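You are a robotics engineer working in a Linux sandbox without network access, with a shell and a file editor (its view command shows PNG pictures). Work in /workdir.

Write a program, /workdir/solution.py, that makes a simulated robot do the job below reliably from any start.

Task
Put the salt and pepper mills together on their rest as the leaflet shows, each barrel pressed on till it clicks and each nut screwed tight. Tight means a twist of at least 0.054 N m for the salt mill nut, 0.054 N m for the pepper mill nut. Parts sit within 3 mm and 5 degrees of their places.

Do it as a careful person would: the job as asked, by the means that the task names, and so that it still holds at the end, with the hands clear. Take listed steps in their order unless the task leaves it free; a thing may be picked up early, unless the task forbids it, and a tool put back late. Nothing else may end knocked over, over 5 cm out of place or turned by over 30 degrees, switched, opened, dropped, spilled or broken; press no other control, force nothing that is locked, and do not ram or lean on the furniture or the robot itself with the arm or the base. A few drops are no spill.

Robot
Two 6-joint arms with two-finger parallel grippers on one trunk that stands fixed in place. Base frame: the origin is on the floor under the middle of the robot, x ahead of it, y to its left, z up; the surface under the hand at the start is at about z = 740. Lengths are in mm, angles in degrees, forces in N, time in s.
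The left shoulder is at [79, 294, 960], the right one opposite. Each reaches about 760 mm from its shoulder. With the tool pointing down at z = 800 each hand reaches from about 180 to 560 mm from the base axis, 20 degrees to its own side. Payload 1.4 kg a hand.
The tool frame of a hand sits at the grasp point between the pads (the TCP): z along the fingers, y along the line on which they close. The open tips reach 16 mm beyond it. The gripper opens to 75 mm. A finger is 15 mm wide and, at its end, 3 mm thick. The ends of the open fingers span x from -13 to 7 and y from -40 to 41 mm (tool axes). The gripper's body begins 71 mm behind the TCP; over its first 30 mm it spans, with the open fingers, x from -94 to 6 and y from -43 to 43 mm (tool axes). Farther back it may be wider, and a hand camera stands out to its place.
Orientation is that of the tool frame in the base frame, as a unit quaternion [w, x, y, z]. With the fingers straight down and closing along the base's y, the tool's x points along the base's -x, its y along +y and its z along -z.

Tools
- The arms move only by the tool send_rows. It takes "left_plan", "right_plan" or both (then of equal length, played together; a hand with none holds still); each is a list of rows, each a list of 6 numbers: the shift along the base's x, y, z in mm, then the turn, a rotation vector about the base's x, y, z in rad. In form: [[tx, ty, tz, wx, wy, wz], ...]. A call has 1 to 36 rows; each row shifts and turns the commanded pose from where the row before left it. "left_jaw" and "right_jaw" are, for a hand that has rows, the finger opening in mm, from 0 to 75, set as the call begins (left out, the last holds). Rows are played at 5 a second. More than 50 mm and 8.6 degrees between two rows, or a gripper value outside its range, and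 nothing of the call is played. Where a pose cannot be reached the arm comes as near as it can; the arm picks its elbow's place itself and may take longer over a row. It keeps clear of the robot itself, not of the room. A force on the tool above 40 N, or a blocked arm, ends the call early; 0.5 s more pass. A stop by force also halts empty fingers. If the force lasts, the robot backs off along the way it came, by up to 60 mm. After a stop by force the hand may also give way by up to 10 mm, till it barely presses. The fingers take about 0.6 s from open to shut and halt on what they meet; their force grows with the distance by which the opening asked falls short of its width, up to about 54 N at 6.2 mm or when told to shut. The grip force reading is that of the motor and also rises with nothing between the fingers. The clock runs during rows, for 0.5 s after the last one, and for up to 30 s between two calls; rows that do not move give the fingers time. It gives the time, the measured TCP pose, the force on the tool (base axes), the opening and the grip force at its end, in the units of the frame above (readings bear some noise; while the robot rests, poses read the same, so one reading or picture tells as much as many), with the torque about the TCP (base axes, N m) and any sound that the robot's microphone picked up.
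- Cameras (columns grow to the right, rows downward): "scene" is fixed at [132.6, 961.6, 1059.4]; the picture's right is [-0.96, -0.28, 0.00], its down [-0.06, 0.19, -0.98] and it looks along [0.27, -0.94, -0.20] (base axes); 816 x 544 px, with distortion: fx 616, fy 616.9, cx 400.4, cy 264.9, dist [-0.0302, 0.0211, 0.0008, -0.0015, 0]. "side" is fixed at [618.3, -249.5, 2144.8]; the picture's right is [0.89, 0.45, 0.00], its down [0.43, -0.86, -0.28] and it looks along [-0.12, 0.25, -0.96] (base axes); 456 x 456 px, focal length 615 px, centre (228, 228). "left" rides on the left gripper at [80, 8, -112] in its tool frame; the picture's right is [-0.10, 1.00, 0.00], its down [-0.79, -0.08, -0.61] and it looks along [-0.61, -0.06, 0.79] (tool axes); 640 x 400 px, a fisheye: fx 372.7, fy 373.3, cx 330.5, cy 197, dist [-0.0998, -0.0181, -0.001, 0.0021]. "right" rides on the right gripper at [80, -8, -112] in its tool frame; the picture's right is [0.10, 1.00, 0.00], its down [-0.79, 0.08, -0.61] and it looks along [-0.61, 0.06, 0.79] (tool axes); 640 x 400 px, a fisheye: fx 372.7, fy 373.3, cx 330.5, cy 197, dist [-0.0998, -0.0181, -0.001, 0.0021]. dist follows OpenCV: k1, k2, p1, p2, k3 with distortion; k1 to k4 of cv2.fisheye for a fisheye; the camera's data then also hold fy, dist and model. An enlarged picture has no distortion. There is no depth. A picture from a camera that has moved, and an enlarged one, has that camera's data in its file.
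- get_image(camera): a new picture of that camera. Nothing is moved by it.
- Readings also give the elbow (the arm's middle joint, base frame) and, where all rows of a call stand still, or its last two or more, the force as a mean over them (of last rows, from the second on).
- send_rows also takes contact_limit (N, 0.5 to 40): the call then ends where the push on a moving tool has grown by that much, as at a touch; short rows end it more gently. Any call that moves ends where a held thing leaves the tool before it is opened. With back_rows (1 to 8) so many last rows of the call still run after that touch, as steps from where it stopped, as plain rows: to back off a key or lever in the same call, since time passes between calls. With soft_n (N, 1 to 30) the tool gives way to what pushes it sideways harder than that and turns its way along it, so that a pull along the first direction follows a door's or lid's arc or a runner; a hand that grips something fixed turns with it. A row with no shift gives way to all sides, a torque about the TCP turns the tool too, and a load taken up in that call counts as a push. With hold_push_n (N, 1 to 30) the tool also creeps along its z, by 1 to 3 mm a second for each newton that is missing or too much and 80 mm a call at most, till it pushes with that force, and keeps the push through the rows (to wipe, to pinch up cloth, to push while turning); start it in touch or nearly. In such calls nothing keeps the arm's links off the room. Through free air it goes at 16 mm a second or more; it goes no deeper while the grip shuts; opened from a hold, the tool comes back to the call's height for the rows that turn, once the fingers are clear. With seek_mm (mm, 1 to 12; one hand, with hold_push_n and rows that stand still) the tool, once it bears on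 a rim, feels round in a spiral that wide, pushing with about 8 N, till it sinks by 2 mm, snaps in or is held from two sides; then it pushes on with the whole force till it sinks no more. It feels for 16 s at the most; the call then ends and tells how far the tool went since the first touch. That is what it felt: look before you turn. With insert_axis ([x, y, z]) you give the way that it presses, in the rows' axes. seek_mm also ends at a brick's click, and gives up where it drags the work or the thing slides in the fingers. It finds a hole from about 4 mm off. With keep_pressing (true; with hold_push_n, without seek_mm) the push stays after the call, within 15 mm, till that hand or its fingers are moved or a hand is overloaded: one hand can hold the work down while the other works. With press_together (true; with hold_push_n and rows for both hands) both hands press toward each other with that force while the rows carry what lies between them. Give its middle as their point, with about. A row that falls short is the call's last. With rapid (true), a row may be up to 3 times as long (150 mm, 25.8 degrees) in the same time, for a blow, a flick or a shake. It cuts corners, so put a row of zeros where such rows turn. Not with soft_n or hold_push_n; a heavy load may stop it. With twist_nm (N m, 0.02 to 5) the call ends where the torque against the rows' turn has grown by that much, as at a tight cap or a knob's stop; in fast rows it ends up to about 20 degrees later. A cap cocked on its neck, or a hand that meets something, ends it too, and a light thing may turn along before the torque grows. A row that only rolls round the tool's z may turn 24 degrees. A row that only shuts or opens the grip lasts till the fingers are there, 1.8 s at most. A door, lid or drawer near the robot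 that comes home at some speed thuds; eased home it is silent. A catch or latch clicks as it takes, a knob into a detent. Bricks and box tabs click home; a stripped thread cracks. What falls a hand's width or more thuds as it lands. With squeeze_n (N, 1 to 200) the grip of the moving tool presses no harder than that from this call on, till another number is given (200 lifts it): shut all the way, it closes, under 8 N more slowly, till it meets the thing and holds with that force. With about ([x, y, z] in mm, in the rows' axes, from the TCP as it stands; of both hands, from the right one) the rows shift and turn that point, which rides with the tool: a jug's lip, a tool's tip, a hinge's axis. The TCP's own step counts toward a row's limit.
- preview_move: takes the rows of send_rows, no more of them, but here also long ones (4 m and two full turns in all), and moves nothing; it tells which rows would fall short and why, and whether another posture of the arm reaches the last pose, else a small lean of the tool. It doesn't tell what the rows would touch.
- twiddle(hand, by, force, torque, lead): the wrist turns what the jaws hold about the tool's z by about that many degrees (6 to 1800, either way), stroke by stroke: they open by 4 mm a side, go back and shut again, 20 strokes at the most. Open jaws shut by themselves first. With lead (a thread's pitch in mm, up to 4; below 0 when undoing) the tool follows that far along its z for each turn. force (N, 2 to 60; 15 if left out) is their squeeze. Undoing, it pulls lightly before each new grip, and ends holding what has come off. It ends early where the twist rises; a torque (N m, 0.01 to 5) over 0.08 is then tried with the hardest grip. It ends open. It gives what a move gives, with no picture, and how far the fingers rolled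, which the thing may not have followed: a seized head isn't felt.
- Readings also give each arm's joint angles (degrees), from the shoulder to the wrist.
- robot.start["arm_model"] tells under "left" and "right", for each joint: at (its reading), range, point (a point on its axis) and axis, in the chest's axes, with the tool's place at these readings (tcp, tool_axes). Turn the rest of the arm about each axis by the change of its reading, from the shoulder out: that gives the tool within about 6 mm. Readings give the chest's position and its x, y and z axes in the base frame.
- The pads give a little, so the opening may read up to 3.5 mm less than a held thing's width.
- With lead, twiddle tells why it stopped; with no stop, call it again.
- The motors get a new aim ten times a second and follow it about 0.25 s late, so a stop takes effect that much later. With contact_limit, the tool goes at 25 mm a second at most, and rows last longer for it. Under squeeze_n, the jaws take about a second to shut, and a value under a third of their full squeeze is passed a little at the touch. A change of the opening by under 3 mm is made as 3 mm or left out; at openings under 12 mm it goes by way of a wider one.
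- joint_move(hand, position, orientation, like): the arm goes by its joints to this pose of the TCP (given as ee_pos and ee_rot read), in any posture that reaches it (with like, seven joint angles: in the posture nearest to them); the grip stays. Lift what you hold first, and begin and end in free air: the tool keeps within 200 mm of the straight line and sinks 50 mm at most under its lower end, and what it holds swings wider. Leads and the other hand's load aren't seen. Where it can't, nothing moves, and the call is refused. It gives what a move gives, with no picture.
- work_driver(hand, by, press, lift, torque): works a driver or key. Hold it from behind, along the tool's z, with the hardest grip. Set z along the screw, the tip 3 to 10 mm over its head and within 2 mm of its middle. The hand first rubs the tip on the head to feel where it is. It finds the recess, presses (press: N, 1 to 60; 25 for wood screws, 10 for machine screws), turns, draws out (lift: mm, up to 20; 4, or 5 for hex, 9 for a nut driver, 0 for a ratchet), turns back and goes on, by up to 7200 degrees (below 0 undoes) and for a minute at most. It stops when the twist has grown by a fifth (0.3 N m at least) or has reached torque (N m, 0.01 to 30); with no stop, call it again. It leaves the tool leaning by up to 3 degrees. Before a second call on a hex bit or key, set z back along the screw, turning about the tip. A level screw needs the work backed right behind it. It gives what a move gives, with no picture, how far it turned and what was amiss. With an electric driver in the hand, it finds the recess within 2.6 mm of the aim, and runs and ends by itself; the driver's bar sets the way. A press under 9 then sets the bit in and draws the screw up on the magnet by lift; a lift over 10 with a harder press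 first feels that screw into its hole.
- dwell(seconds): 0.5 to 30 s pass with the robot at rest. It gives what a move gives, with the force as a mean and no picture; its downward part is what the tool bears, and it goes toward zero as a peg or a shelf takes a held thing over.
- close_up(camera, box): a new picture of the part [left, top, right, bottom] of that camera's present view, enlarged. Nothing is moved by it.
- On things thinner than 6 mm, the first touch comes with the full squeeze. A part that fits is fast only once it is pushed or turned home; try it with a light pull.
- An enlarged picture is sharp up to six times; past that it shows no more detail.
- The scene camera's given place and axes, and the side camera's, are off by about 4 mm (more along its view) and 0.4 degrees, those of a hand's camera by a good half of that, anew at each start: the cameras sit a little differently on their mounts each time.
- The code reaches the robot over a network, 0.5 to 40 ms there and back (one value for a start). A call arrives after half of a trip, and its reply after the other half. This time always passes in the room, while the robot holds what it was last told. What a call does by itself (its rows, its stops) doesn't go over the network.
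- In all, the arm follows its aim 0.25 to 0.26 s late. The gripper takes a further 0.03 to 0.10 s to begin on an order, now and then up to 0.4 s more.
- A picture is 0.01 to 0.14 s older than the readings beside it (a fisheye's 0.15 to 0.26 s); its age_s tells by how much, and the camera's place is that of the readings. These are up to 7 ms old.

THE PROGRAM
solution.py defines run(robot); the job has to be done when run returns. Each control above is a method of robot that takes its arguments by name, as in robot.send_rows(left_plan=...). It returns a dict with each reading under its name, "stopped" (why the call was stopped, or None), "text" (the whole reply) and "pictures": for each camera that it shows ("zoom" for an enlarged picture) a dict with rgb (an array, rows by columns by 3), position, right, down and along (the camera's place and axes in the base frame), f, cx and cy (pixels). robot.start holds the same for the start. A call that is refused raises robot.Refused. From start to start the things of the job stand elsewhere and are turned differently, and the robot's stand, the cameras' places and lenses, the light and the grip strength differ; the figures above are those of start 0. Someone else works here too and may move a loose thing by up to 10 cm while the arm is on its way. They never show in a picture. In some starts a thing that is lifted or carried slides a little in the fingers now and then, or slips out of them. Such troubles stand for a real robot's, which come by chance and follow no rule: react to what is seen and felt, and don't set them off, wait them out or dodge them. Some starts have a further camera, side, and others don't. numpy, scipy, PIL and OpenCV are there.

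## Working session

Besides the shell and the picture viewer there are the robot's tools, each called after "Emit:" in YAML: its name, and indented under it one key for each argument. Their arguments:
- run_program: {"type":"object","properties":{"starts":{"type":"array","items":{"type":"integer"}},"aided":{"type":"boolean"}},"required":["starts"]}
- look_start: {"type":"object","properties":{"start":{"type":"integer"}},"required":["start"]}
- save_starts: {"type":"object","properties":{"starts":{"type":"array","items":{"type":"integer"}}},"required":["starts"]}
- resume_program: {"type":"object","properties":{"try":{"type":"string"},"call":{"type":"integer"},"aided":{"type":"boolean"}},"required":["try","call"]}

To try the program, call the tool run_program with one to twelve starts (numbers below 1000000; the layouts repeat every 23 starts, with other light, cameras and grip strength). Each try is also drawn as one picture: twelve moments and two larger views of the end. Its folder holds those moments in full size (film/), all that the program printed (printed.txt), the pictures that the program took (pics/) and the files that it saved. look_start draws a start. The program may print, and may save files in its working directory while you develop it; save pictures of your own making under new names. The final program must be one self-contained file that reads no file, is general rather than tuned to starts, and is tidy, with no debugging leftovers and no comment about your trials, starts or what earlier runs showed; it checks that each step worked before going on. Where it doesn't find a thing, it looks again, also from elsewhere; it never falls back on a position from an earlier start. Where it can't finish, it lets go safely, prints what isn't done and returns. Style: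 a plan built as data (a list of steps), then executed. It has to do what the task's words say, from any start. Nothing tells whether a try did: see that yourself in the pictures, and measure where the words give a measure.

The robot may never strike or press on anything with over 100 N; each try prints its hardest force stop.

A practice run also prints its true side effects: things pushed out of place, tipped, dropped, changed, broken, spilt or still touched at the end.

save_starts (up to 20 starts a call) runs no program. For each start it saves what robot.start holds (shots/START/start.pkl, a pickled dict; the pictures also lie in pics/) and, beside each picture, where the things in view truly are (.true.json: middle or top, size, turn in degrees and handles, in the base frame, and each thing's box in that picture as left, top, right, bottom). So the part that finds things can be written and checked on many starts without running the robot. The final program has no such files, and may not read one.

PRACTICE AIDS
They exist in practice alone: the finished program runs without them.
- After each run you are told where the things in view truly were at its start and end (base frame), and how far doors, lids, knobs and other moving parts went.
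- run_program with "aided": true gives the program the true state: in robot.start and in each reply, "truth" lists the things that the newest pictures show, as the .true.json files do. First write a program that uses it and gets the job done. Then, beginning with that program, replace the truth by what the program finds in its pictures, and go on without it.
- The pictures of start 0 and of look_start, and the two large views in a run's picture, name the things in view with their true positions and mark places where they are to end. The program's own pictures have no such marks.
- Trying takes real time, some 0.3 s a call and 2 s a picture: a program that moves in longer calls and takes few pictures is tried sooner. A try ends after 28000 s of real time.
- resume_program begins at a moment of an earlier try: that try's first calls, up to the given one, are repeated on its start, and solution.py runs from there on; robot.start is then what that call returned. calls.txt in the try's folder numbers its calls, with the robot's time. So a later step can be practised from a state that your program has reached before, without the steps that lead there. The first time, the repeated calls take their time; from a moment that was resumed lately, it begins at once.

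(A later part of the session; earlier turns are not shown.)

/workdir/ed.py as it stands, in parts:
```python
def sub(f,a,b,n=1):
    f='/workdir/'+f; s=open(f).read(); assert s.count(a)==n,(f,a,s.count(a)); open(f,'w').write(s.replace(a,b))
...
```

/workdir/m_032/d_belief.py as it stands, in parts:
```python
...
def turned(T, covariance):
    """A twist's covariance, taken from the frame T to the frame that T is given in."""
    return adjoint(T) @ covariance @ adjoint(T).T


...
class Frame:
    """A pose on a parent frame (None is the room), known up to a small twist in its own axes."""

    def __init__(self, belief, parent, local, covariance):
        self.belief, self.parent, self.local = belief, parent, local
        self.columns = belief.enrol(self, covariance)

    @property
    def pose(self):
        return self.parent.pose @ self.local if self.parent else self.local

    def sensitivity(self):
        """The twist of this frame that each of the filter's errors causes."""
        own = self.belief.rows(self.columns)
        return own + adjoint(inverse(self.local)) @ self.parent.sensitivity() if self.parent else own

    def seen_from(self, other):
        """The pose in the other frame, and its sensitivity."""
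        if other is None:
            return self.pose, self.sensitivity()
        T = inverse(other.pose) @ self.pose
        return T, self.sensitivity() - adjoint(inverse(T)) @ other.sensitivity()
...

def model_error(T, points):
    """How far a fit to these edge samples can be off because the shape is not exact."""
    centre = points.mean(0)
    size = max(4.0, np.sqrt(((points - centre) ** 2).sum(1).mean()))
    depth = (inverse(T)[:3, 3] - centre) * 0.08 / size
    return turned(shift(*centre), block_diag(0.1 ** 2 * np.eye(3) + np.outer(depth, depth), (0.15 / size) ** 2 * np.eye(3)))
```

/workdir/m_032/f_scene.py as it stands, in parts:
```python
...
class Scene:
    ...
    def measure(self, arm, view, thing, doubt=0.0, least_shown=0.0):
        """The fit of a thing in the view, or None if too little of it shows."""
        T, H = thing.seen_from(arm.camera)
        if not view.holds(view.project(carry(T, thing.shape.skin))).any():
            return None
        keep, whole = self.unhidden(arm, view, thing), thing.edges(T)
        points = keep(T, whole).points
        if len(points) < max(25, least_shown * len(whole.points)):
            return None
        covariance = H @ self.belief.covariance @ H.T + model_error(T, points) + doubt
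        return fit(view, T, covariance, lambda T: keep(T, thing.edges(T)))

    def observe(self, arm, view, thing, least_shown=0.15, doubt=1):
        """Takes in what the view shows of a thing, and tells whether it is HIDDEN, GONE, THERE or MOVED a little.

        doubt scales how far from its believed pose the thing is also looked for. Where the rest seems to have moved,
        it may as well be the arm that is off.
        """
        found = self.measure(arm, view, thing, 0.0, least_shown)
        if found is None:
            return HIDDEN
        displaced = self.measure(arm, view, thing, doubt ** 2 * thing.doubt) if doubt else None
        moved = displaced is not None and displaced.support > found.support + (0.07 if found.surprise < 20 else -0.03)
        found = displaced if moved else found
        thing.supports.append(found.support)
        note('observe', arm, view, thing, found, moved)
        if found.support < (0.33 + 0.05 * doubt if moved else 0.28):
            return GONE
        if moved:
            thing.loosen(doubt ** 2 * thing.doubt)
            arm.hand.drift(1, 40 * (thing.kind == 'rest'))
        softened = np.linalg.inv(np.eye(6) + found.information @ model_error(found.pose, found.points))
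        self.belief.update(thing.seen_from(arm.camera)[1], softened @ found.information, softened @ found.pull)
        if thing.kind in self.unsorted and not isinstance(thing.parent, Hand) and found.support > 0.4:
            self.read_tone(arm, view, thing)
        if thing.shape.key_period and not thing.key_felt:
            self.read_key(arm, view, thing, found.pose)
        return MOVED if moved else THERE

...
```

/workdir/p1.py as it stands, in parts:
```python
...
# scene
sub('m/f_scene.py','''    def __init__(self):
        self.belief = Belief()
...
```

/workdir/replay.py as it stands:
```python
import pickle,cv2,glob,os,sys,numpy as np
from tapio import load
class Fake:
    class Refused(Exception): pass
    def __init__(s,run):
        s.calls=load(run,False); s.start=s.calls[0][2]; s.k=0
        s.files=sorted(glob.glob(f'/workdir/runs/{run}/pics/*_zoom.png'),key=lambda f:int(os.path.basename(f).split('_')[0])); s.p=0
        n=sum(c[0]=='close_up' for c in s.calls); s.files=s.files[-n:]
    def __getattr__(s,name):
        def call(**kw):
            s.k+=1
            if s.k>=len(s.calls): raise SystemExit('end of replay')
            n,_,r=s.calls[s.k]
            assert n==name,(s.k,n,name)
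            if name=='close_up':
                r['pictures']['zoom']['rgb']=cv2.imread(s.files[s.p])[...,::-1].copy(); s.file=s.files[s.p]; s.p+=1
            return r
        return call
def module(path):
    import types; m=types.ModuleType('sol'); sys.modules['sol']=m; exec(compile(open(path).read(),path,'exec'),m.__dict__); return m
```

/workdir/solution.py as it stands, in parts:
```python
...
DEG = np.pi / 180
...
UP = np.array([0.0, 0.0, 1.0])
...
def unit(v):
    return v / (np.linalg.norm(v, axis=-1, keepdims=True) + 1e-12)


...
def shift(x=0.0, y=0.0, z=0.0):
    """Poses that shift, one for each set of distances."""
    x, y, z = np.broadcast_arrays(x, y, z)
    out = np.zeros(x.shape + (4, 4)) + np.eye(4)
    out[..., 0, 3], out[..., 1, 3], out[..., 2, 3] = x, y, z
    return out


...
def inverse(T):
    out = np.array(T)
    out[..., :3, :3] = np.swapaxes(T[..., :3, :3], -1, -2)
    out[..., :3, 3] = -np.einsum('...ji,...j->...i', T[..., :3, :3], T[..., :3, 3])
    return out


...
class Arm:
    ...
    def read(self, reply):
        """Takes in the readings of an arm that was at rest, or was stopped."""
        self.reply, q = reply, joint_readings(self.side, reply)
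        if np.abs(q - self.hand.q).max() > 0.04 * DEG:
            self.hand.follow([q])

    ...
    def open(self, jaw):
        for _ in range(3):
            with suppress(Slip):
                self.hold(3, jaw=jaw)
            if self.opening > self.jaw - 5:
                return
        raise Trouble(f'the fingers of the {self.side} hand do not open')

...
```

```bash
cd /workdir && cat m/g_planner.py
```

```text
from f_scene import *


# ---------------------------------------------------------------- choosing grasps, places and paths

# Grasps by the lean of the hand and its bearing. The last leans hold the part with the very tips, to reach farther.
USUAL_LEANS, FAR_LEANS = np.r_[-150:151:6, 45:64:6], np.r_[45:61:1.5]
PITCHES, BEARINGS = np.meshgrid(np.r_[USUAL_LEANS, FAR_LEANS] * DEG, np.arange(36) * 10 * DEG, indexing='ij')
SHALLOW = np.repeat([0, 3.5], [len(USUAL_LEANS), len(FAR_LEANS)])[:, None]
GRASPS = tool_turn(BEARINGS, PITCHES) @ shift(*-GRIP_POINT) @ shift(z=-SHALLOW)
TURNS = spin(2, BEARINGS[0])
BODY_HULLS = [PALM_HULL, Hull(box_corners((-75, -30, -190), (-13, 30, -101))), Hull(box_corners((-20, -14, -136), (72, 14, -114)))]
CAMERA_CORNERS = box_corners((-13, -13, -23), (13, 13, 2))
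LINK_BALLS = ((2, (0, 0, 0), 45), (2, (-60, 0, 60), 34), (2, (-60, 0, 130), 32), (2, (-60, 0, 190), 30),
              (3, (0, 0, 0), 38), (3, (-55, 0, 74), 40), (3, (0, 0, 74), 38))
SHELF_FRONT, SHELF_TOP, UPPER_ARM_RADIUS = 174, 900, 54
DETOUR = 7.0
WISHED_STOPS = ((330, 0), (450, 0), (560, 0), (330, 200), (330, -200), (470, 230), (470, -230))
BEARINGS_LYING = (-90, -45, 0, 45, 90)
BARREL_GRIP, SIDE_GRIP, BACK_OFF = 79, 12, 55

# A place for a part: its pose, the motions that the hand also makes there, the things that the fingers
# may come close to, and what the rest of the way costs for each of the TURNS of the part.
Place = namedtuple('Place', 'pose motions beside onward')


def grasps(kind):
    """The poses of a hand that holds the part, in the part's axes."""
    return shift(z=np.where(np.abs(PITCHES) < 91 * DEG, *PARTS[kind].grips)) @ GRASPS


def origin_of(part):
    return Place(part.keyed_pose, [shift(z=HOVER)], [part.parent] if part.parent else [], None)


def short_of(value, wanted, scale):
    return (np.maximum(wanted - value, 0) / scale) ** 2


def cheapest(turned_costs, place):
    return (turned_costs + place.onward[:, None, None, None]).min(0)


def skins(things):
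    return np.concatenate([np.empty((0, 3))] + [carry(thing.pose, thing.shape.skin) for thing in things])


def link_balls(arm, q):
    frames = links(arm.side, q)
    return [(carry(arm.hand.stand() @ frames[k], np.array([centre], float)), radius) for k, centre, radius in LINK_BALLS]


def hand_corners(arm, opening):
    """The corners of the fingers, and those of the rest of the hand."""
    finger = np.concatenate([hull.corners for hull in FINGER_HULLS]) + [0, opening / 2, 0]
    body = [hull.corners for hull in BODY_HULLS] + [carry(arm.camera.local, CAMERA_CORNERS)]
    return np.r_[finger, finger * [1, -1, 1]], np.concatenate(body)


def wires(hulls, step):
    """Points on the lines between the corners of each hull, one for each cell of this size."""
    lines = [polyline(ends, step / 3).points for corners in hulls for ends in itertools.combinations(corners, 2)]
    points = np.concatenate([*hulls, *lines])
    return points[np.unique(np.round(points / step), axis=0, return_index=True)[1]]


FINGER_WIRES = wires([hull.corners * [1, sign, 1] + [0, 30 * sign, 0] for hull in FINGER_HULLS for sign in (1, -1)], 14)
BODY_WIRES = wires([hull.corners + 10 * np.sign(hull.corners - hull.corners.mean(0)) for hull in BODY_HULLS], 20)
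BALL = unit(np.delete(grid(*[[-1, 0, 1]] * 3), 13, axis=0))


def gaps(arm, T, q, opening, points, off_fingers=True):
    """For each pose, the least distance from the arm to the points; off_fingers marks those that count for the fingers."""
    local = carry(inverse(T), points)
    near = ((local - [-10, 0, -85]) ** 2).sum(-1) < 150 ** 2
    X = local[near]
    beside = np.c_[X[:, 0], np.abs(X[:, 1]) - opening / 2, X[:, 2]]
    to_fingers = np.min([hull.distance(beside) for hull in FINGER_HULLS], axis=0) + 99 * ~np.broadcast_to(off_fingers, near.shape)[near]
    to_body = [hull.distance(X) for hull in BODY_HULLS + [Hull(carry(arm.camera.local, CAMERA_CORNERS))]]
    gap = np.full(near.shape, 50.0)
    gap[near] = np.min([to_fingers] + to_body, axis=0)
    gap, high = gap.min(1, initial=50), points[points[:, 2] > TABLE + 45]
    for centres, radius in link_balls(arm, q):
        gap = np.minimum(gap, cdist(centres[:, 0], high).min(1, initial=999) - radius)
    return gap


def own_gaps(arm, q, corners):
    """For each set of joint angles, the least distance from the hand's corners to the trunk's shelf and to the upper arm."""
    frames = links(arm.side, q)
    x, _, z = np.moveaxis(carry(frames[-1], corners), -1, 0)
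    from_shoulder = carry(inverse(frames[1]) @ frames[-1], corners)
    to_arm = np.linalg.norm(from_shoulder - np.clip(from_shoulder, 0, UPPER_ARM * UP), axis=-1) - UPPER_ARM_RADIUS
    return np.minimum(np.maximum(x - SHELF_FRONT, z - SHELF_TOP), to_arm).min(1)


class Planner:
    def __init__(self, scene, arms):
        self.scene, self.arms = scene, arms
        self.floor, self.span = 920.0, (-450.0, 450.0)
        self.strangers = np.empty((0, 3))
        self.latest, self.shunned, self.ignored = [], [], []

    def shun_latest(self):
        """Makes postures like that of the latest route's end dearer, since they led to trouble."""
        self.shunned += self.latest

    def take_stock(self):
        """Opens the space over the table once all parts are found, and notes what else stands there."""
        known, busy = skins(self.scene.things), self.scene.busy
        busy[cdist(TABLE_CELLS[:, :2], known[:, :2]).min(1) < 28] = 0
        cells = TABLE_CELLS[np.isfinite(busy) & (busy > BARE) & (TABLE_CELLS[:, :2] % 20 == 0).all(1)]
        self.strangers = np.concatenate([cells + height * UP for height in (20, 60)])
        self.floor, self.span = TABLE, (min(-450, known[:, 1].min() - 70), max(450, known[:, 1].max() + 70))

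    def obstacles(self, arm, now=False):
        """The things, and points on the other arm: where it is now, or else where it will be."""
        other, points = arm.other, []
        for T in [other.hand.pose] if now else other.stations:
            points += [carry(T, np.r_[FINGER_WIRES, BODY_WIRES, carry(other.camera.local, CAMERA_CORNERS)])]
            points += [centre + radius * BALL for centre, radius in link_balls(other, other.hand.readings_for(T)[0])]
        return [thing for thing in self.scene.things if thing not in [arm.held, *self.ignored]], np.concatenate(points)

    def clearance(self, arm, T, q, opening, beside=(), absent=(), now=False):
        """For each pose, the least distance to any thing, the table, the robot or the limits of the free space."""
        things, other_arm = self.obstacles(arm, now)
        far = np.r_[skins(thing for thing in things if thing not in [*beside, *absent]), other_arm]
        points = np.r_[far, skins(thing for thing in things if thing in beside and thing not in absent)]
        gap = gaps(arm, T, q, opening, points, np.arange(len(points)) < len(far))
        fingers, body = hand_corners(arm, opening)
        _, y, z = np.moveaxis(np.concatenate([carry(T, fingers) + 7 * UP, carry(T, body)], 1), -1, 0)
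        limits = np.min([z - self.floor, y - self.span[0], self.span[1] - y], axis=(0, 2))
        return np.min([gap, limits, own_gaps(arm, q, np.r_[fingers, body])], axis=0)

    def room(self, arm, T, opening, absent=()):
        return self.clearance(arm, T[None], arm.hand.readings_for(T[None])[0], opening, absent=absent)[0]

    def roomiest(self, arm, T, width, absent=()):
        """The opening that keeps the fingers farthest both from a part of this width and from all else."""
        openings = np.minimum(width + np.array([14, 22, 30]), 75)
        return min(openings, key=lambda opening: np.exp((width - opening) / 8) + np.exp(-self.room(arm, T, opening, absent) / 4))

    def strain(self, arm, T, opening, beside=(), absent=(), sight=None):
        """A cost for each pose of the hand, infinite where it cannot go; sight is a point that it should see."""
        q, room = arm.hand.readings_for(T)
        cost = np.full(len(T), np.inf)
        able = np.flatnonzero((room > 2 * DEG) & (carry(T, np.concatenate(hand_corners(arm, opening)))[..., 2].min(1) > self.floor - 5))
        if not len(able):
            return cost
        gap = self.clearance(arm, T[able], q[able], opening, beside, absent)
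        able, gap = able[gap > 1.5], gap[gap > 1.5]
        T, q = T[able], q[able]
        cost[able] = short_of(room[able], 12 * DEG, 5 * DEG) + short_of(gap, 16, 4.5) + (q[:, 5] / 2.2) ** 2 + (q[:, 4] - np.pi / 2) ** 2
        cost[able] += 2 * (gaps(arm, T, q, opening, self.strangers, False) < 8)
        for posture in (posture for other, posture in self.shunned if other is arm):
            cost[able] += 4 * np.exp(-((q - posture) ** 2).sum(1) / (28 * DEG) ** 2)
        if sight is not None:
            things, other_arm = self.obstacles(arm)
            points = np.r_[skins(thing for thing in things if thing not in [*beside, *absent]), other_arm]
            eyes = (T @ arm.camera.local)[:, :3, 3]
            for part in (0.2, 0.4, 0.55, 0.7, 0.82):
                cost[able] += 1.4 * (cdist(eyes + part * (sight - eyes), points).min(1, initial=99) < 15)
        return cost

    def strain_at(self, arm, part, place, T):
        """The cost of each pose of a hand that takes the part from the place or brings it there."""
        opening = min(75, PARTS[part.kind].width + 14)
        cost = self.strain(arm, T, opening, [part, *place.beside], [part], carry(place.pose, part.shape.centre[None])[0])
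        for motion in place.motions:
            able = np.isfinite(cost)
            cost[able] = np.maximum(cost[able], self.strain(arm, motion @ T[able], opening, [part, *place.beside], [part]))
        return cost + ((np.arccos(np.clip(-T[:, 2, 2], -1, 1)) - 20 * DEG) / (35 * DEG)) ** 2

    def grasp_costs(self, part, place):
        """The cost of each grasp by each arm, with the part at the place."""
        T = (place.pose @ grasps(part.kind)).reshape(-1, 4, 4)
        costs = np.full((2, len(T)), np.inf)
        sound = np.isfinite(self.grasp_faults(part)).ravel()
        costs[:, sound] = [self.strain_at(arm, part, place, T[sound]) for arm in self.arms]
        return costs.reshape(2, *PITCHES.shape)

    @staticmethod
    def grasp_faults(part):
        """The cost of each grasp as such: the part has to stay off the palm and in sight, and its lugs or corners off the pads."""
        held = inverse(grasps(part.kind)[:, 0])
        gap = np.min([hull.distance(carry(held, part.shape.skin)).min(1) for hull in BODY_HULLS], axis=0)
        bottom = held[:, :3, 3] - camera_mount('left')[:3, 3]
        cost = np.where(gap > 5, short_of(np.arctan2(-bottom[:, 0], bottom[:, 2]), 14 * DEG, 4 * DEG), np.inf)[:, None] + 2 * SHALLOW + 0 * BEARINGS
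        if part.kind == 'ring':
            aside = np.abs(wrap(BEARINGS, np.pi))
            cost = cost + np.where(aside < 45 * DEG, (aside / (35 * DEG)) ** 2, 2 * DETOUR)
        return cost + (part.kind == 'shaft') * (wrap(BEARINGS, np.pi / 2) / (17 * DEG)) ** 2

    def free_places(self, part, poses=None):
        """Places on the bare table where the part can be set down on its way: in these poses, or else upright or lying."""
        others = skins(thing for thing in self.scene.things if thing is not part)
        taken, shape, places = cKDTree(np.r_[others, TABLE_CELLS[self.scene.busy > BARE]][:, :2]), part.shape, []
        if poses is None:
            lying_down = part.kind in ('shaft', 'barrel') or tilt(part.pose) > 25 * DEG
            poses = [spin(2, bearing * DEG) @ T for T in shape.restings if lying_down and abs(T[2, 2]) < 0.2 for bearing in BEARINGS_LYING]
            poses += shape.restings[:part.kind != 'shaft']
        for T in poses:
            spine = carry(T, np.linspace(0, shape.height, 5)[:, None] * UP)
            room = taken.query((TABLE_CELLS[:, None] + spine)[..., :2])[0].min(1) - shape.radius
            for wish in WISHED_STOPS if room.max() > 16 else []:
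                merit = np.where(room > 16, 1.5 * np.minimum(room, 55) - np.linalg.norm(TABLE_CELLS[:, :2] - wish, axis=1), -np.inf)
                places.append(Place(shift(*TABLE_CELLS[merit.argmax()]) @ T, [shift(z=HOVER)], [], np.zeros(len(TURNS))))
        return places

    def turned_costs(self, part, place):
        """The cost of each grasp by each arm, for each of the TURNS of the part at the place."""
        costs = self.grasp_costs(part, place).astype(np.float32)
        return np.stack([np.roll(costs, -k, axis=-1) for k in range(len(TURNS))])

    def detours(self, part, goal):
        """The stops where the part may be taken anew, and for each grasp what the way on from it then costs."""
        faults, stops = self.grasp_faults(part), self.free_places(part)
        onward, tables = cheapest(self.turned_costs(part, goal), goal), [self.turned_costs(part, stop) for stop in stops]
        for _ in range(3):
            stops = [stop._replace(onward=(costs + faults + onward).min((1, 2, 3)) + DETOUR) for stop, costs in zip(stops, tables)]
            onward = np.min([onward] + [cheapest(costs, stop) for stop, costs in zip(stops, tables)], axis=0)
        return stops, onward

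    def plan(self, part, origin, goal=None):
        """The arm and the grasp, if there are any, for the next leg of the part's way to the goal, or else to any free place."""
        first = self.grasp_costs(part, origin) + self.grasp_faults(part)
        ends = [goal] if goal else self.free_places(part)
        total = first + np.min([cheapest(self.turned_costs(part, end), end) for end in ends], axis=0, initial=np.inf)
        if goal and total.min() > DETOUR + 5:
            total = first + self.detours(part, goal)[1]
        if not np.isfinite(total.min()):
            return None, None
        which, *grasp = np.unravel_index(total.argmin(), total.shape)
        note('plan', part, self.arms[which], grasp, first[which][tuple(grasp)], total.min())
        return self.arms[which], grasps(part.kind)[tuple(grasp)]

    def blockers(self, part, origin, goal, loose):
        """Those of the loose things that are in the way of the grasp that would be best without them, the worst first."""
        self.ignored = loose
        arm, grasp = self.plan(part, origin, goal)
        self.ignored = []
        if arm is None:
            return []
        T = shift(z=np.array([0, HOVER])) @ origin.pose @ grasp
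        gap = {thing: gaps(arm, T, arm.hand.readings_for(T)[0], PARTS[part.kind].width + 14, skins([thing])).min() for thing in loose}
        return sorted((thing for thing in loose if gap[thing] < 5), key=gap.get)

    def best_turn(self, arm, place):
        """The least cost of going on by way of the place with the part as it sits in the hand, and its pose there."""
        part = arm.held
        poses = place.pose @ TURNS @ spin(2, -part.key)
        costs, able = place.onward.astype(float), np.isfinite(place.onward)
        if able.any():
            costs[able] += self.strain_at(arm, part, place, poses[able] @ inverse(part.local))
        return costs.min(), place, poses[costs.argmin()]

    def choose_place(self, arm, goal):
        """Where the held part goes next, to the goal or to a stop, and its pose there, if it can go anywhere as it is held."""
        options = [self.best_turn(arm, goal)]
        if options[0][0] > DETOUR + 5:
            options += [self.best_turn(arm, stop) for stop in self.detours(arm.held, goal)[0]]
        cost, place, T = min(options, key=lambda option: option[0])
        note('place', cost, place is goal, T[:3, 3])
        return (place, T) if np.isfinite(cost) else (None, None)

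    def presser(self, barrel, upright, beside):
        """The arm and the grasp, by the barrel's top, that give way least when they push it down.

        The pads hold it upright only along the line on which they close, so that should be the way it leans.
        """
        options = shift(z=BARREL_GRIP) @ tool_turn(*grid(BEARINGS[0], np.arange(-6, 55, 6) * DEG).T)
        unheld = np.cross((upright @ options)[:, :3, 1], barrel.pose[:3, 2])[:, 2]
        best = (np.inf, None, None)
        for arm in self.arms:
            places = (upright, barrel.pose, shift(z=HOVER) @ barrel.pose)
            costs = np.max([self.strain(arm, T @ options, 75, beside, sight=barrel.centre) for T in places], axis=0)
            for k in np.flatnonzero(np.isfinite(costs)):
                give = (rises(arm.side, arm.hand.readings_for(upright @ options[k])[0], GRIP_POINT) ** 2 / STIFFNESS).sum()
                best = min(best, (costs[k] + 3 * give + (unheld[k] / (2 * DEG)) ** 2, arm, options[k]), key=lambda option: option[0])
        if best[1] is None:
            raise Trouble('no hand reaches the top of the barrel')
        return best[1:]

    def stroke(self, arm, nut, beside, longest):
        """The merit, the first pose and the angle of the longest easy stroke in which the arm turns the nut clockwise."""
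        place = Place(shift(*nut.pose[:3, 3]), [shift(z=25)], beside, None)
        usable = np.isfinite(self.grasp_faults(nut)[:, 0]) & (np.abs(PITCHES[:, 0] - 15 * DEG) < 40 * DEG) & (SHALLOW[:, 0] == 0)
        T = place.pose @ grasps('nut')[usable]
        costs = self.strain_at(arm, nut, place, T.reshape(-1, 4, 4)).reshape(T.shape[:2]) + self.grasp_faults(nut)[usable]
        steps = np.arange(round(longest / (10 * DEG)) + 1)
        merits = (steps[:, None, None] - 2 * np.maximum.accumulate([np.roll(costs, k, axis=-1) for k in steps]))[3:]
        count, *grasp = np.unravel_index(merits.argmax(), merits.shape)
        return merits.max(), T[tuple(grasp)], (count + 3) * 10 * DEG

    def side_grips(self, arm, head, beside):
        """The easiest poses, with their costs, in which the arm holds the head from the side."""
        yaws, pitches = np.meshgrid(BEARINGS[0, ::2], np.arange(60, 103, 6) * DEG, indexing='ij')
        T = shift(*head.pose[:3, 3] + SIDE_GRIP * UP) @ tool_turn(yaws, pitches) @ shift(*-GRIP_POINT)
        costs = np.maximum(*(self.strain(arm, T.reshape(-1, 4, 4) @ shift(z=-back), 75, beside) for back in (0, BACK_OFF)))
        costs = costs.reshape(yaws.shape) + ((pitches - 92 * DEG) / (18 * DEG)) ** 2
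        return [(costs[k].min(), T[k, costs[k].argmin()]) for k in np.argsort(costs.min(1))[:6]]

    def side_views(self, arm, nut, _):
        """Poses, with their costs, from which the arm sees the nut from the side."""
        bearing = np.arctan2(*(nut.centre - shoulder(arm.side))[1::-1])
        return [self.vantage(arm, nut.pose[:3, 3], 310, bearing + aside * DEG, 50 * DEG) for aside in (-35, 0, 35)]

    def two_hands(self, stations, part, nut, beside, longest):
        """The arm that helps, with its pose, and the arm that turns the nut, with its first pose and its stroke.

        stations gives the poses in which an arm can help at the part.
        """
        options = []
        for helper, turner in (self.arms, self.arms[::-1]):
            for cost, station in stations(helper, part, beside):
                if np.isfinite(cost):
                    with helper.stationed([station]):
                        merit, T, angle = self.stroke(turner, nut, beside, longest)
                    options.append((merit - 2 * cost, helper, station, turner, T, angle))
        merit, *choice = max(options, key=lambda option: option[0], default=[-np.inf])
        if not np.isfinite(merit):
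            raise Hopeless('the hands cannot work at the nut together')
        note('stroke', choice, merit)
        return choice

    def vantage(self, arm, point, distance, yaw, pitch, across=None):
        """The cost and the pose of a hand whose camera sees the point from about this distance and direction.

        With across, another camera's line of sight, it looks across that line rather than along the yaw.
        """
        options = grid(np.arange(-125, 126, 12.5) * DEG, np.arange(-18, 55, 8) * DEG, distance + np.array([0, 50, 110, 180]))
        ahead = arm.camera.local[:3, 3] + options[:, 2:] * [-np.sin(23 * DEG), 0, np.cos(23 * DEG)]
        T = shift(*point) @ tool_turn(options[:, 0], options[:, 1]) @ shift(*-ahead.T)
        cost = (((options - [yaw, pitch, distance]) / [25 * DEG if across is None else np.pi, 15 * DEG, 70]) ** 2).sum(1)
        if across is not None:
            cost += (unit(point - (T @ arm.camera.local)[:, :3, 3]) @ unit(across) / 0.35) ** 2
        cost += self.strain(arm, T, 75, sight=point)
        able = np.isfinite(cost)
        if able.any():
            cost[able] += short_of(self.clearance(arm, T[able], arm.hand.readings_for(T[able])[0], 75), 30 if across is None else 48, 8)
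        return cost.min(), T[cost.argmin()]

    @staticmethod
    def way_up(arm, T, level, back):
        """Joint angles that draw the hand back along its fingers and raise it to the level, drawing in and leaning no more than it must."""
        q, room = arm.hand.readings_for(T @ shift(z=-back))
        T, corners = (T @ shift(z=-back), [q]) if back and room > 0 else (T, [])
        inward = unit((shoulder(arm.side) - T[:3, 3]) * [1, 1, 0])
        options = grid(np.arange(-40, 241, 20.0), np.arange(0, 51, 10) * DEG)
        options = options[np.argsort(np.abs(options[:, 0]) + 150 * options[:, 1])]
        poses = shift(*(T[:3, 3] + options[:, :1] * inward).T)
        poses[:, :3, :3] = Rotation.from_rotvec(options[:, 1:] * np.cross(UP, inward)).as_matrix() @ T[:3, :3]
        for rise in np.linspace(0, level - T[2, 3], max(0, int((level - T[2, 3]) / 45) + 2))[1:] if level > T[2, 3] else []:
            q, room = arm.hand.readings_for(shift(z=rise) @ poses)
            corners.append(q[(room > 4 * DEG).argmax()])
        return corners

    def route(self, arm, goal, opening):
        """Joint angles along a path to the goal that keeps well clear of everything, and the pace that is safe at each."""
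        options, self.latest = [], [(arm, arm.hand.readings_for(goal)[0])]
        things, other_arm = self.obstacles(arm, now=True)
        for level, back in [(830, 0), (890, 0), *itertools.product((0, 945, 1000, 1055), (0, 30, 100))]:
            corners = [*self.way_up(arm, arm.hand.pose, level, back), *self.way_up(arm, goal, level, back)[::-1], arm.joints(goal)]
            along, angles_at = joint_path(arm.side, np.array([arm.hand.q, *corners]))
            marks = crowded_ends(along[-1], int(along[-1] / 9) + 12)
            q = angles_at(marks)
            first, last = arm.hand.bend(q[0]), arm.hand.bend(q[-1])
            T = arm.hand.stand() @ forward(arm.side, q + first + np.outer(marks / marks[-1], last - first))
            gap = self.clearance(arm, T, q, opening, now=True)
            if arm.held:
                held, shape = T @ arm.held.local, arm.held.shape
                gap = np.minimum(gap, shape.distance(carry(inverse(held), np.r_[skins(things), other_arm])).min(1))
                gap = np.minimum(gap, carry(held, shape.skin)[..., 2].min(1) - TABLE)
            if gap.min() > min(3, gap[0] - 2.5, gap[-1] - 2.5):
                straying = 3 + 0.03 * np.minimum(np.minimum(marks, marks[::-1]), 150)
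                risk = sum(60 * zone.max() for zone in np.array_split(np.exp(-gap / straying), 5))
                crossing = (gaps(arm, T, q, opening, self.strangers) < 20).mean()
                options.append((along[-1] / 350 + risk + 8 * crossing, q[1:], np.clip(0.7 * gap, 5, 32)))
        if not options:
            raise NoPath(f'no free path is found for the {arm.side} arm')
        return min(options, key=lambda option: option[0])[1:]
```

```bash
cd /workdir && python3 - <<'EOF'
from ed import *
sub('m/d_belief.py','''def model_error(T, points):
    """How far a fit to these edge samples can be off because the shape is not exact."""
    centre = points.mean(0)
    size = max(4.0, np.sqrt(((points - centre) ** 2).sum(1).mean()))
    depth = (inverse(T)[:3, 3] - centre) * 0.08 / size
    return turned(shift(*centre), block_diag(0.1 ** 2 * np.eye(3) + np.outer(depth, depth), (0.15 / size) ** 2 * np.eye(3)))''',
'''def model_error(T, points, slender):
    """How far a fit to these edge samples can be off because the shape is not exact.

    A slender thing also shows little of how far away it is, and of how it leans toward the eye.
    """
    centre = points.mean(0)
    size, sight = max(4.0, np.sqrt(((points - centre) ** 2).sum(1).mean())), inverse(T)[:3, 3] - centre
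    depth, nod = sight * np.hypot(0.08 / size, 0.02 * slender), 4 * DEG * slender * unit(np.cross(UP, sight))
    shifts, turns = 0.1 ** 2 * np.eye(3) + np.outer(depth, depth), (0.15 / size) ** 2 * np.eye(3) + np.outer(nod, nod)
    return turned(shift(*centre), block_diag(shifts, turns))''')
sub('m/f_scene.py','model_error(T, points) + doubt','model_error(T, points, thing.slender) + doubt')
sub('m/f_scene.py','model_error(found.pose, found.points))','model_error(found.pose, found.points, thing.slender))')
sub('m/f_scene.py','''    @property
    def keyed_pose(self):''','''    @property
    def slender(self):
        """Whether it is a shaft that is held or stands in something."""
        return self.kind == 'shaft' and self.parent is not None

    @property
    def keyed_pose(self):''')
EOF
python3 build.py final && cp solution.py /tmp/final.py && grep -n "note\b\|truth\|STATE\|tw(" /tmp/final.py; python3 -m pyflakes /tmp/final.py 2>&1 | head; python3 - <<'EOF'
import ast,re,collections
src=open('/tmp/final.py').read(); tree=ast.parse(src)
names=collections.Counter(re.findall(r'[A-Za-z_]\w*',src))
defs=[n.name for n in ast.walk(tree) if isinstance(n,(ast.FunctionDef,ast.ClassDef))]
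print('defs used once:',[d for d in defs if names[d]<2])
top=[t.id for n in tree.body if isinstance(n,ast.Assign) for tt in n.targets for t in ast.walk(tt) if isinstance(t,ast.Name)]
print('consts used once:',[d for d in top if names[d]<2])
for n in tree.body:
    if isinstance(n,(ast.Import,ast.ImportFrom)):
        for a in n.names:
            if names[a.asname or a.name]<2: print('unused import',a.name)
for f in ast.walk(tree):
    if isinstance(f,ast.FunctionDef):
        st={n.id for n in ast.walk(f) if isinstance(n,ast.Name) and isinstance(n.ctx,ast.Store)}|{a.arg for a in f.args.args}
        ld={n.id for n in ast.walk(f) if isinstance(n,ast.Name) and isinstance(n.ctx,ast.Load)}
        u=st-ld-{'_','self'}
        if u: print(f.name,f.lineno,u)
attrs=collections.Counter(n.attr for n in ast.walk(tree) if isinstance(n,ast.Attribute) and isinstance(n.ctx,ast.Load))
print('attrs never read',{n.attr for n in ast.walk(tree) if isinstance(n,ast.Attribute) and isinstance(n.ctx,ast.Store)}-set(attrs))
print('max line',max(map(len,src.split('\n'))), [i+1 for i,l in enumerate(src.split('\n')) if len(l)>145])
EOF
grep -n -B3 -A1 "^# -----" /tmp/final.py | head -60
```

```text
2659 lines
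python3.13: No module named pyflakes
defs used once: ['aligned', 'run']
consts used once: []
square_hole_edges 436 {'eye', 'shape'}
bar_edges 440 {'shape'}
edges 297 {'key', 'eye'}
leans 300 {'T'}
edges 379 {'key'}
attrs never read set()
max line 148 [1663]
38-    """Trying again would not help."""
39-
40-
41:# ---------------------------------------------------------------- rigid motions
42-
--
132-    return spin(2, yaw) @ spin(1, np.pi - pitch)
133-
134-
135:# ---------------------------------------------------------------- the arms' build
136-
--
210-    return q, np.minimum(room, np.where(cosine < 1, np.minimum(0.6 * (bend - 6 * DEG), 0.3 * bend), -1))
211-
212-
213:# ---------------------------------------------------------------- shapes of the things
214-
--
505-HOVER, RECESS, SHAFT_TIP = 40, 7, 151
506-
507-
508:# ---------------------------------------------------------------- pictures and model fitting
509-
--
739-    return [(scores[i], poses(places)[i]) for i in best_apart(places[:, :2], scores, size.min() / 2, count)]
740-
741-
742:# ---------------------------------------------------------------- what is believed about arms and things
743-
--
924-    return turned(shift(*centre), block_diag(shifts, turns))
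925-
926-
927:# ---------------------------------------------------------------- one arm: its moves and its pictures
928-
--
1118-        return View(picture)
1119-
1120-
1121:# ---------------------------------------------------------------- the things on the table
1122-
--
1476-        self.busy[shown] = np.minimum(self.busy[shown], contrast[rows, columns])
1477-
1478-
1479:# ---------------------------------------------------------------- choosing grasps, places and paths
1480-
--
1853-        return min(options, key=lambda option: option[0])[1:]
1854-
1855-
1856:# ---------------------------------------------------------------- the work
1857-
```

```bash
cd /workdir && cat dev.py | head -150; cat x5.py; cat rp.py; cat mock.py | head -80
```

```text
# ---- development harness (never part of the final program)
import pickle, time, sys, io, os, traceback
np.set_printoptions(precision=1,suppress=True,linewidth=220)
T0=time.time(); LOG=None; STATE=dict(view=None,n=0,im=None,tap=None)
def log(*a):
    global LOG
    if LOG is None: LOG=open('log.txt','w')
    t=STATE['tap']; print(f"[{t.n if t else 0}]",*a,file=LOG,flush=True)
class Tap:
    def __init__(s,robot,n=0):
        s.robot=robot; s.start=robot.start; s.Refused=robot.Refused; s.f=open('tap.pkl','wb'); s.n=n; s.t={}; STATE['tap']=s; s.clock=0
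        s.put('start',{},robot.start)
    def put(s,name,kw,r):
        r=dict(r); r['pictures']={k:dict(v,rgb=None) for k,v in r.get('pictures',{}).items()}
        pickle.dump((name,kw,r),s.f); s.f.flush()
    def __getattr__(s,name):
        def call(**kw):
            t=time.time(); r=getattr(s.robot,name)(**kw); s.n+=1; a=s.t.setdefault(name,[0,0]); a[0]+=1; a[1]+=round(time.time()-t,1)
            s.put(name,kw,r); s.clock=r.get('clock',s.clock)
            if r.get('truth'): STATE['truth']=r['truth']
            extra=[l for l in r['text'].split('\n') if re.search('sound|click|thud|crack|leant|reach|slid|left the|heard',l)]
            if r['stopped'] or (extra and name!='preview_move'): log('!!',name,r['stopped'],' | '.join(extra)[:300])
            return r
        return call
def canvas(view):
    if STATE['view'] is not view:
        STATE['view']=view; STATE['n']+=1; STATE['im']=(255*(view.rgb[...,::-1]/255.)**.7).astype(np.uint8).copy(); STATE['row']=0
    return STATE['im']
def draw(view,T,points,col,text=None):
    im=canvas(view)
    for u in view.project(carry(T,points)): im[max(0,min(639,int(u[1]+.5))):int(u[1]+2.5),max(0,int(u[0]+.5)):int(u[0]+2.5)]=col
    if text: STATE['row']+=1; cv2.putText(im,text,(4,640-20*STATE['row']+10),0,.65,(0,255,255),2)
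    os.makedirs('v',exist_ok=True); cv2.imwrite(f"v/{STATE['n']:03d}.jpg",im,[cv2.IMWRITE_JPEG_QUALITY,85])
def tw(x): return np.r_[x[:3],np.degrees(x[3:])]
def truth(near,radius=45):
    t=STATE.get('truth') or []
    if isinstance(t,dict): t=t.get('things',[])
    return ' '.join(f"{x['name'].split()[-1]}({x['centre'][0]},{x['centre'][1]},{x['centre'][2]} y{x['yaw']} t{x['tilt']})" for x in t if 'centre' in x and np.hypot(*(np.array(x['centre'][:2])-near[:2]))<radius)
def note(tag,*a):
    if tag=='TROUBLE': STATE['troubles']=STATE.get('troubles',0)+1
    if tag=='observe':
        arm,view,thing,F,moved=a; d=step_between(thing.pose,arm.camera.pose@F.pose)
        draw(view,F.pose,F.points,(0,255,0) if F.support>.3 else (0,0,255),f'{thing.kind} {F.support:.2f}')
        log(f"v{STATE['n']} {arm.side[0]} see {thing.kind} {F.support:.2f} s{F.surprise:.0f} n{len(F.points)} d{tw(d)[:5]}",'MOVED' if moved else '')
    elif tag=='key':
        view,thing,T,votes=a; draw(view,T,thing.shape.key_edges(inverse(T)[:3,3],thing.key).points,(255,0,255))
        v=np.roll(votes,-votes.argmax()); log(f"    key {thing.key/DEG:.1f} now {votes.argmax()*.5:.1f} peak {votes.max():.0f} next {v[16:-16].max():.0f} world {heading(thing.keyed_pose)/DEG:.1f}")
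    elif tag=='inspect':
        hint,best,close=a; canvas(close); draw(close,np.eye(4),np.zeros((0,3)),0,f'hint {hint.kind} {hint.support:.2f}')
        log(f"v{STATE['n']} inspect {hint.kind} {hint.support:.2f} at {hint.pose[:2,3]} ->",[(b.kind,round(float(b.support),2),round(float(b.evidence),1)) for b in best[:3]])
    elif tag=='things':
        for t in sorted(a[0].scene.things,key=lambda t:t.kind): log('THING',t.kind,t.centre,f'key {heading(t.keyed_pose)/DEG:.0f} sup',np.round(t.supports,2).tolist(),f'tone {t.tone:.2f}',np.round(t.tones,2).tolist())
        for arm in a[0].arms: log(arm.side,*(arm.hand.errors/Hand.UNITS)[:2],arm.camera.local[:3,3])
        cv2.imwrite('busy.png',cv2.resize(np.clip(a[0].scene.busy.reshape(66,-1)*2500,0,255).astype(np.uint8)[::-1,::-1],None,fx=5,fy=5,interpolation=0))
    elif tag=='plan':
        part,arm,g,c1,c=a; log(f'PLAN {part.kind} at {part.centre} {arm.side} pitch {PITCHES[tuple(g)]/DEG:.0f} bearing {BEARINGS[tuple(g)]/DEG:.0f} pick {c1:.1f} total {c:.1f}')
    elif tag=='grip':
        arm,part,off=a; log('grip',part.kind,arm.opening,'off',off,'REGRIP'*bool(np.linalg.norm(off[::2])>4+part.misses),'force',arm.wrench[:3],'pads on part',carry(inverse(part.pose)@arm.hand.pose,GRIP_POINT[None])[0])
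    elif tag=='lower':
        arm,h,T,push=a; log(f'  lower {h:.1f} p{push:.0f} miss',arm.miss(T,arm.held.local[:3,3]),'F',arm.wrench[:3])
    elif tag=='line_up':
        arm,T,part=a; log('line_up miss',arm.miss(T,part.local[:3,3]),'turn',tw(step_between(T,arm.hand.pose))[3:])
    elif tag=='wiggle': log('  wiggle',f'{a[1]:.1f} -> {a[2]:.1f}',a[0].wrench[:3])
    elif tag=='stroke': c=a[0]; log(f'STROKE hold {c[0].side} pitch {np.degrees(np.arccos(-c[1][2,2])):.0f} turn pitch {np.degrees(np.arccos(-c[3][2,2])):.0f} angle {c[4]/DEG:.0f} merit {a[1]:.0f}')
    elif tag=='watch':
        idle,cost,T,point,arm=a; s1=point-(T@idle.camera.local)[:3,3]; s2=point-arm.camera.pose[:3,3]
        log(f'WATCH cost {cost:.1f} dist {np.linalg.norm(s1):.0f} from vertical {np.degrees(np.arccos(-unit(s1)[2])):.0f} own {np.degrees(np.arccos(-unit(s2)[2])):.0f} apart {np.degrees(np.arccos(unit(s1)@unit(s2))):.0f}')
    elif tag=='step':
        job,step,tries=a; k=PLAN.index(step)
        if not tries: checkpoint(job,k)
        if not tries or STATE.get('k')!=k: log('=====',k,step.words,f'clock {STATE["tap"].clock:.0f} real {time.time()-T0:.0f} cpu {time.process_time():.0f}')
        STATE['k']=k
        if time.time()-T0>STATE.get('limit',1e9): raise Hopeless('time is up')
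    elif tag=='met': log('met',a[1])
    elif tag=='seated':
        job,mill,part=a; log('SEATED',mill.name,part.kind,tw(to_twist(inverse(job.seat_pose(mill,part.kind))@part.pose))[:3],f'tilt {tilt(part.pose)/DEG:.1f}','TRUE',truth(part.centre))
    else: log(tag,*a)
class Pk(pickle.Pickler):
    def persistent_id(s,o):
        if isinstance(o,Tap): return ('tap',)
        if o is STATE['tap'].Refused: return ('refused',)
        if o is Trouble: return ('cls','Trouble')
        if isinstance(o,type) and globals().get(o.__name__) is o and o.__name__ in ('Job','Mill','Scene','Belief','Thing','Frame','Hand','Arm','Planner','Place'): return ('cls',o.__name__)
        if isinstance(o,(Hull,Lathe)): return ('shape',[k for k,v in SHAPES.items() if v is o][0])
class Un(pickle.Unpickler):
    def persistent_load(s,p): return STATE['tap'].Refused if p[0]=='refused' else STATE['tap'] if p[0]=='tap' else globals()[p[1]] if p[0]=='cls' else SHAPES[p[1]]
def checkpoint(job,name):
    for arm in job.arms: arm.reply=dict(arm.reply,pictures={})
    with open(f'ck_{name}.pkl','wb') as f: pickle.dump(STATE['tap'].n,f); Pk(f).dump(job)
def restore(robot,path):
    f=open(path,'rb'); n=pickle.load(f); Tap(robot,n); job=Un(f).load()
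    for t in job.scene.things+job.scene.lost: t.__dict__.setdefault('misses',0)
    return job
def run(robot):
    STATE['limit']=LAST
    if RESUME: job=restore(robot,f'/workdir/runs/{RESUME[0]}/ck_{RESUME[1]}.pkl')
    else: job=Job(Tap(robot))
    try:
        reason=job.work(PLAN)
        log('END',reason); print('FAIL' if reason else 'DONE',STATE['k'],reason)
        if reason: STATE['limit']=1e9; job.scene.lost.clear(); job.work(PLAN[-1:])
    except Exception as e:
        log(traceback.format_exc()[-1200:]); print('CRASH',STATE['k'],repr(e))
    print(f'real {time.time()-T0:.0f}',STATE['tap'].n,'calls; troubles',STATE.get('troubles',0))
# replay a run from a checkpoint: m,job,robot=setup(run,k[,solution])
import os,pickle,numpy as np
from replay import *
def setup(run,k,sol=None):
    os.makedirs('/tmp/ckw',exist_ok=True); os.chdir('/tmp/ckw')
    m=module(sol or f'/workdir/runs/{run}/solution.py'); robot=Fake(run); path=f'/workdir/runs/{run}/ck_{k}.pkl'
    n=pickle.load(open(path,'rb')); robot.k=n; robot.p=sum(c[0]=='close_up' for c in robot.calls[:n+1])
    job=m.restore(robot,path); m.checkpoint=lambda *a:None
    return m,job,robot
class Stop(BaseException): pass
# kinematic dry run of the plan on the true layouts: no pictures, no contacts
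import sys,os,pickle,time,numpy as np
from replay import module
from lay import things
m=module(os.environ.get('SOL','/workdir/solution.py'))
from scipy.spatial.transform import Rotation
class Mock:
    class Refused(Exception): pass
    def __init__(s,st):
        s.start=pickle.load(open(f'/workdir/shots/{st}/start.pkl','rb')); s.r=dict(s.start,stopped=None,text='heard: snap',pictures={}); s.rows=0; s.calls=0
        s.T={side:m.forward(side,m.joint_readings(side,s.start)) for side in m.SIDES}; s.width=20
    def send_rows(s,**kw):
        s.calls+=1
        for side in m.SIDES:
            if f'{side}_plan' not in kw: continue
            k=3 if kw.get('rapid') else 1
            for row in kw[f'{side}_plan']:
                s.rows+=1
                if np.linalg.norm(row[:3])>50*k or np.linalg.norm(row[3:])>.15*k: raise s.Refused(str(row))
                s.T[side]=m.pose(s.T[side][:3,3]+row[:3],Rotation.from_rotvec(row[3:]).as_matrix()@s.T[side][:3,:3])
            T=s.T[side]; q,room=m.joints_for(side,T)
            s.r=dict(s.r); s.r[f'{side}_joint angles']=np.insert(np.degrees(q),2,0); s.r[f'{side}_ee_pos']=T[:3,3]; s.r[f'{side}_ee_rot']=np.roll(Rotation.from_matrix(T[:3,:3]).as_quat(),1)
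            if f'{side}_jaw' in kw: s.r[f'{side}_opening']=kw[f'{side}_jaw'] or (51 if getattr(s,'wide',0)==side and kw['squeeze_n']==32 else s.width)
            if f'{side}_jaw' in kw: s.r[f'{side}_moment']=[0,0,0.2*(kw[f'{side}_jaw']==0)]
        return s.r
def setup(st,quiet=True):
    robot=Mock(st); job=m.Job(robot); sc=job.scene; T=things(st); rng=np.random.default_rng(st)
    sc.look=lambda arm,*t,**k:[m.THERE]*len(t)
    for t in T:
        kind=t['name'].split()[-1]
        if kind not in m.SHAPES: continue
        c=t['centre']; P=m.shift(c[0],c[1],740)@m.spin(2,np.radians(t['yaw']))@m.SHAPES[kind].restings[kind=='barrel']
        if kind=='shaft': P=m.shift(c[0],c[1],753)
        x=sc.add(kind,None,P,m.lying(m.SHAPES[kind],P,1,1),m.lying(m.SHAPES[kind],P,8,6)); x.tones=[(float('salt' in t['name']),1)]
    a,b=[x.pose[:3,3] for x in sc.of_kind('shaft')]
    h=sc.add('holder',None,m.shift(*((a+b)/2-[0,0,13]))@m.spin(2,np.arctan2(*(a-b)[1::-1])),m.spread(1,1,1,1,1,1),m.spread(1,1,1,1,1,1))
    for x in sc.of_kind('shaft'): x.hang_on(h)
    for kind in m.PARTS:
        while len(sc.of_kind(kind))<2:
            p=np.r_[rng.uniform(300,650),rng.uniform(-350,350),740]
            if np.linalg.norm(m.skins(sc.things)[:,:2]-p[:2],axis=1).min()>50:
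                x=sc.add(kind,None,m.shift(*p)@m.SHAPES[kind].restings[kind=='barrel'],m.spread(1,1,1,1,1,1),m.spread(1,1,1,1,1,1)); x.tones=[(0.5,1)]
    sc.busy[:]=0; job.planner.take_stock(); sc.surveying=False
    g=m.Job.grip
    def grip(arm,part,T): robot.width=m.PARTS[part.kind].width-1; return g(job,arm,part,T)
    job.grip=grip; job.leave=lambda arm,mill,h:m.Job.leave(job,arm,mill,4.5 if arm.held.kind=='nut' else h)
    return robot,job
if __name__=='__main__':
    for st in map(int,sys.argv[1].split(',')):
        robot,job=setup(st); out=[]; t0=time.time()
        def note(tag,*a):
            if tag=='plan': out.append(f'{a[0].kind[:3]}:{a[1].side[0]}{m.PITCHES[tuple(a[2])]/m.DEG:.0f}/{a[4]:.0f}')
            if tag=='place' and not a[1]: out.append('STOP')
            if tag=='stroke': c=a[0]; out.append(f'[hold {c[0].side[0]}{np.degrees(np.arccos(-c[1][2,2])):.0f} turn {np.degrees(np.arccos(-c[3][2,2])):.0f} {c[4]/m.DEG:.0f} m{a[1]:.0f}]')
            if tag=='watch':
                idle,cost,T,point,arm=a; s1=point-(T@idle.camera.local)[:3,3]; s2=point-arm.camera.pose[:3,3]; out.append(f'w{cost:.0f},{np.degrees(np.arccos(m.unit(s1)@m.unit(s2))):.0f}')
            if tag=='step' and 'press' in a[1].words: robot.width=50
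            if tag=='step' and ('screw' in a[1].words or 'tighten' in a[1].words): robot.width=19
            if tag=='stroke' and a[0][4]<1.1 and not m.STATE.get('x'): robot.wide=a[0][0].side
            if tag=='turned':
                for mill in job.mills.values():
                    if 'nut' in mill.parts and not mill.snug: mill.parts['nut'].local[2,3]-=1
            if tag=='seated': robot.wide=None
            if tag=='TROUBLE':
                out.append(f'<<{a[0]}>>')
                if len(sys.argv)>2: import traceback; traceback.print_exc()
        m.note=note; m.experiment=lambda *a:None
        r=job.work(m.PLAN[3:])
        if r: out.append('FAIL '+r)
        print(st,f'{time.time()-t0:.0f}s {robot.calls}c',' '.join(out),flush=True)
```

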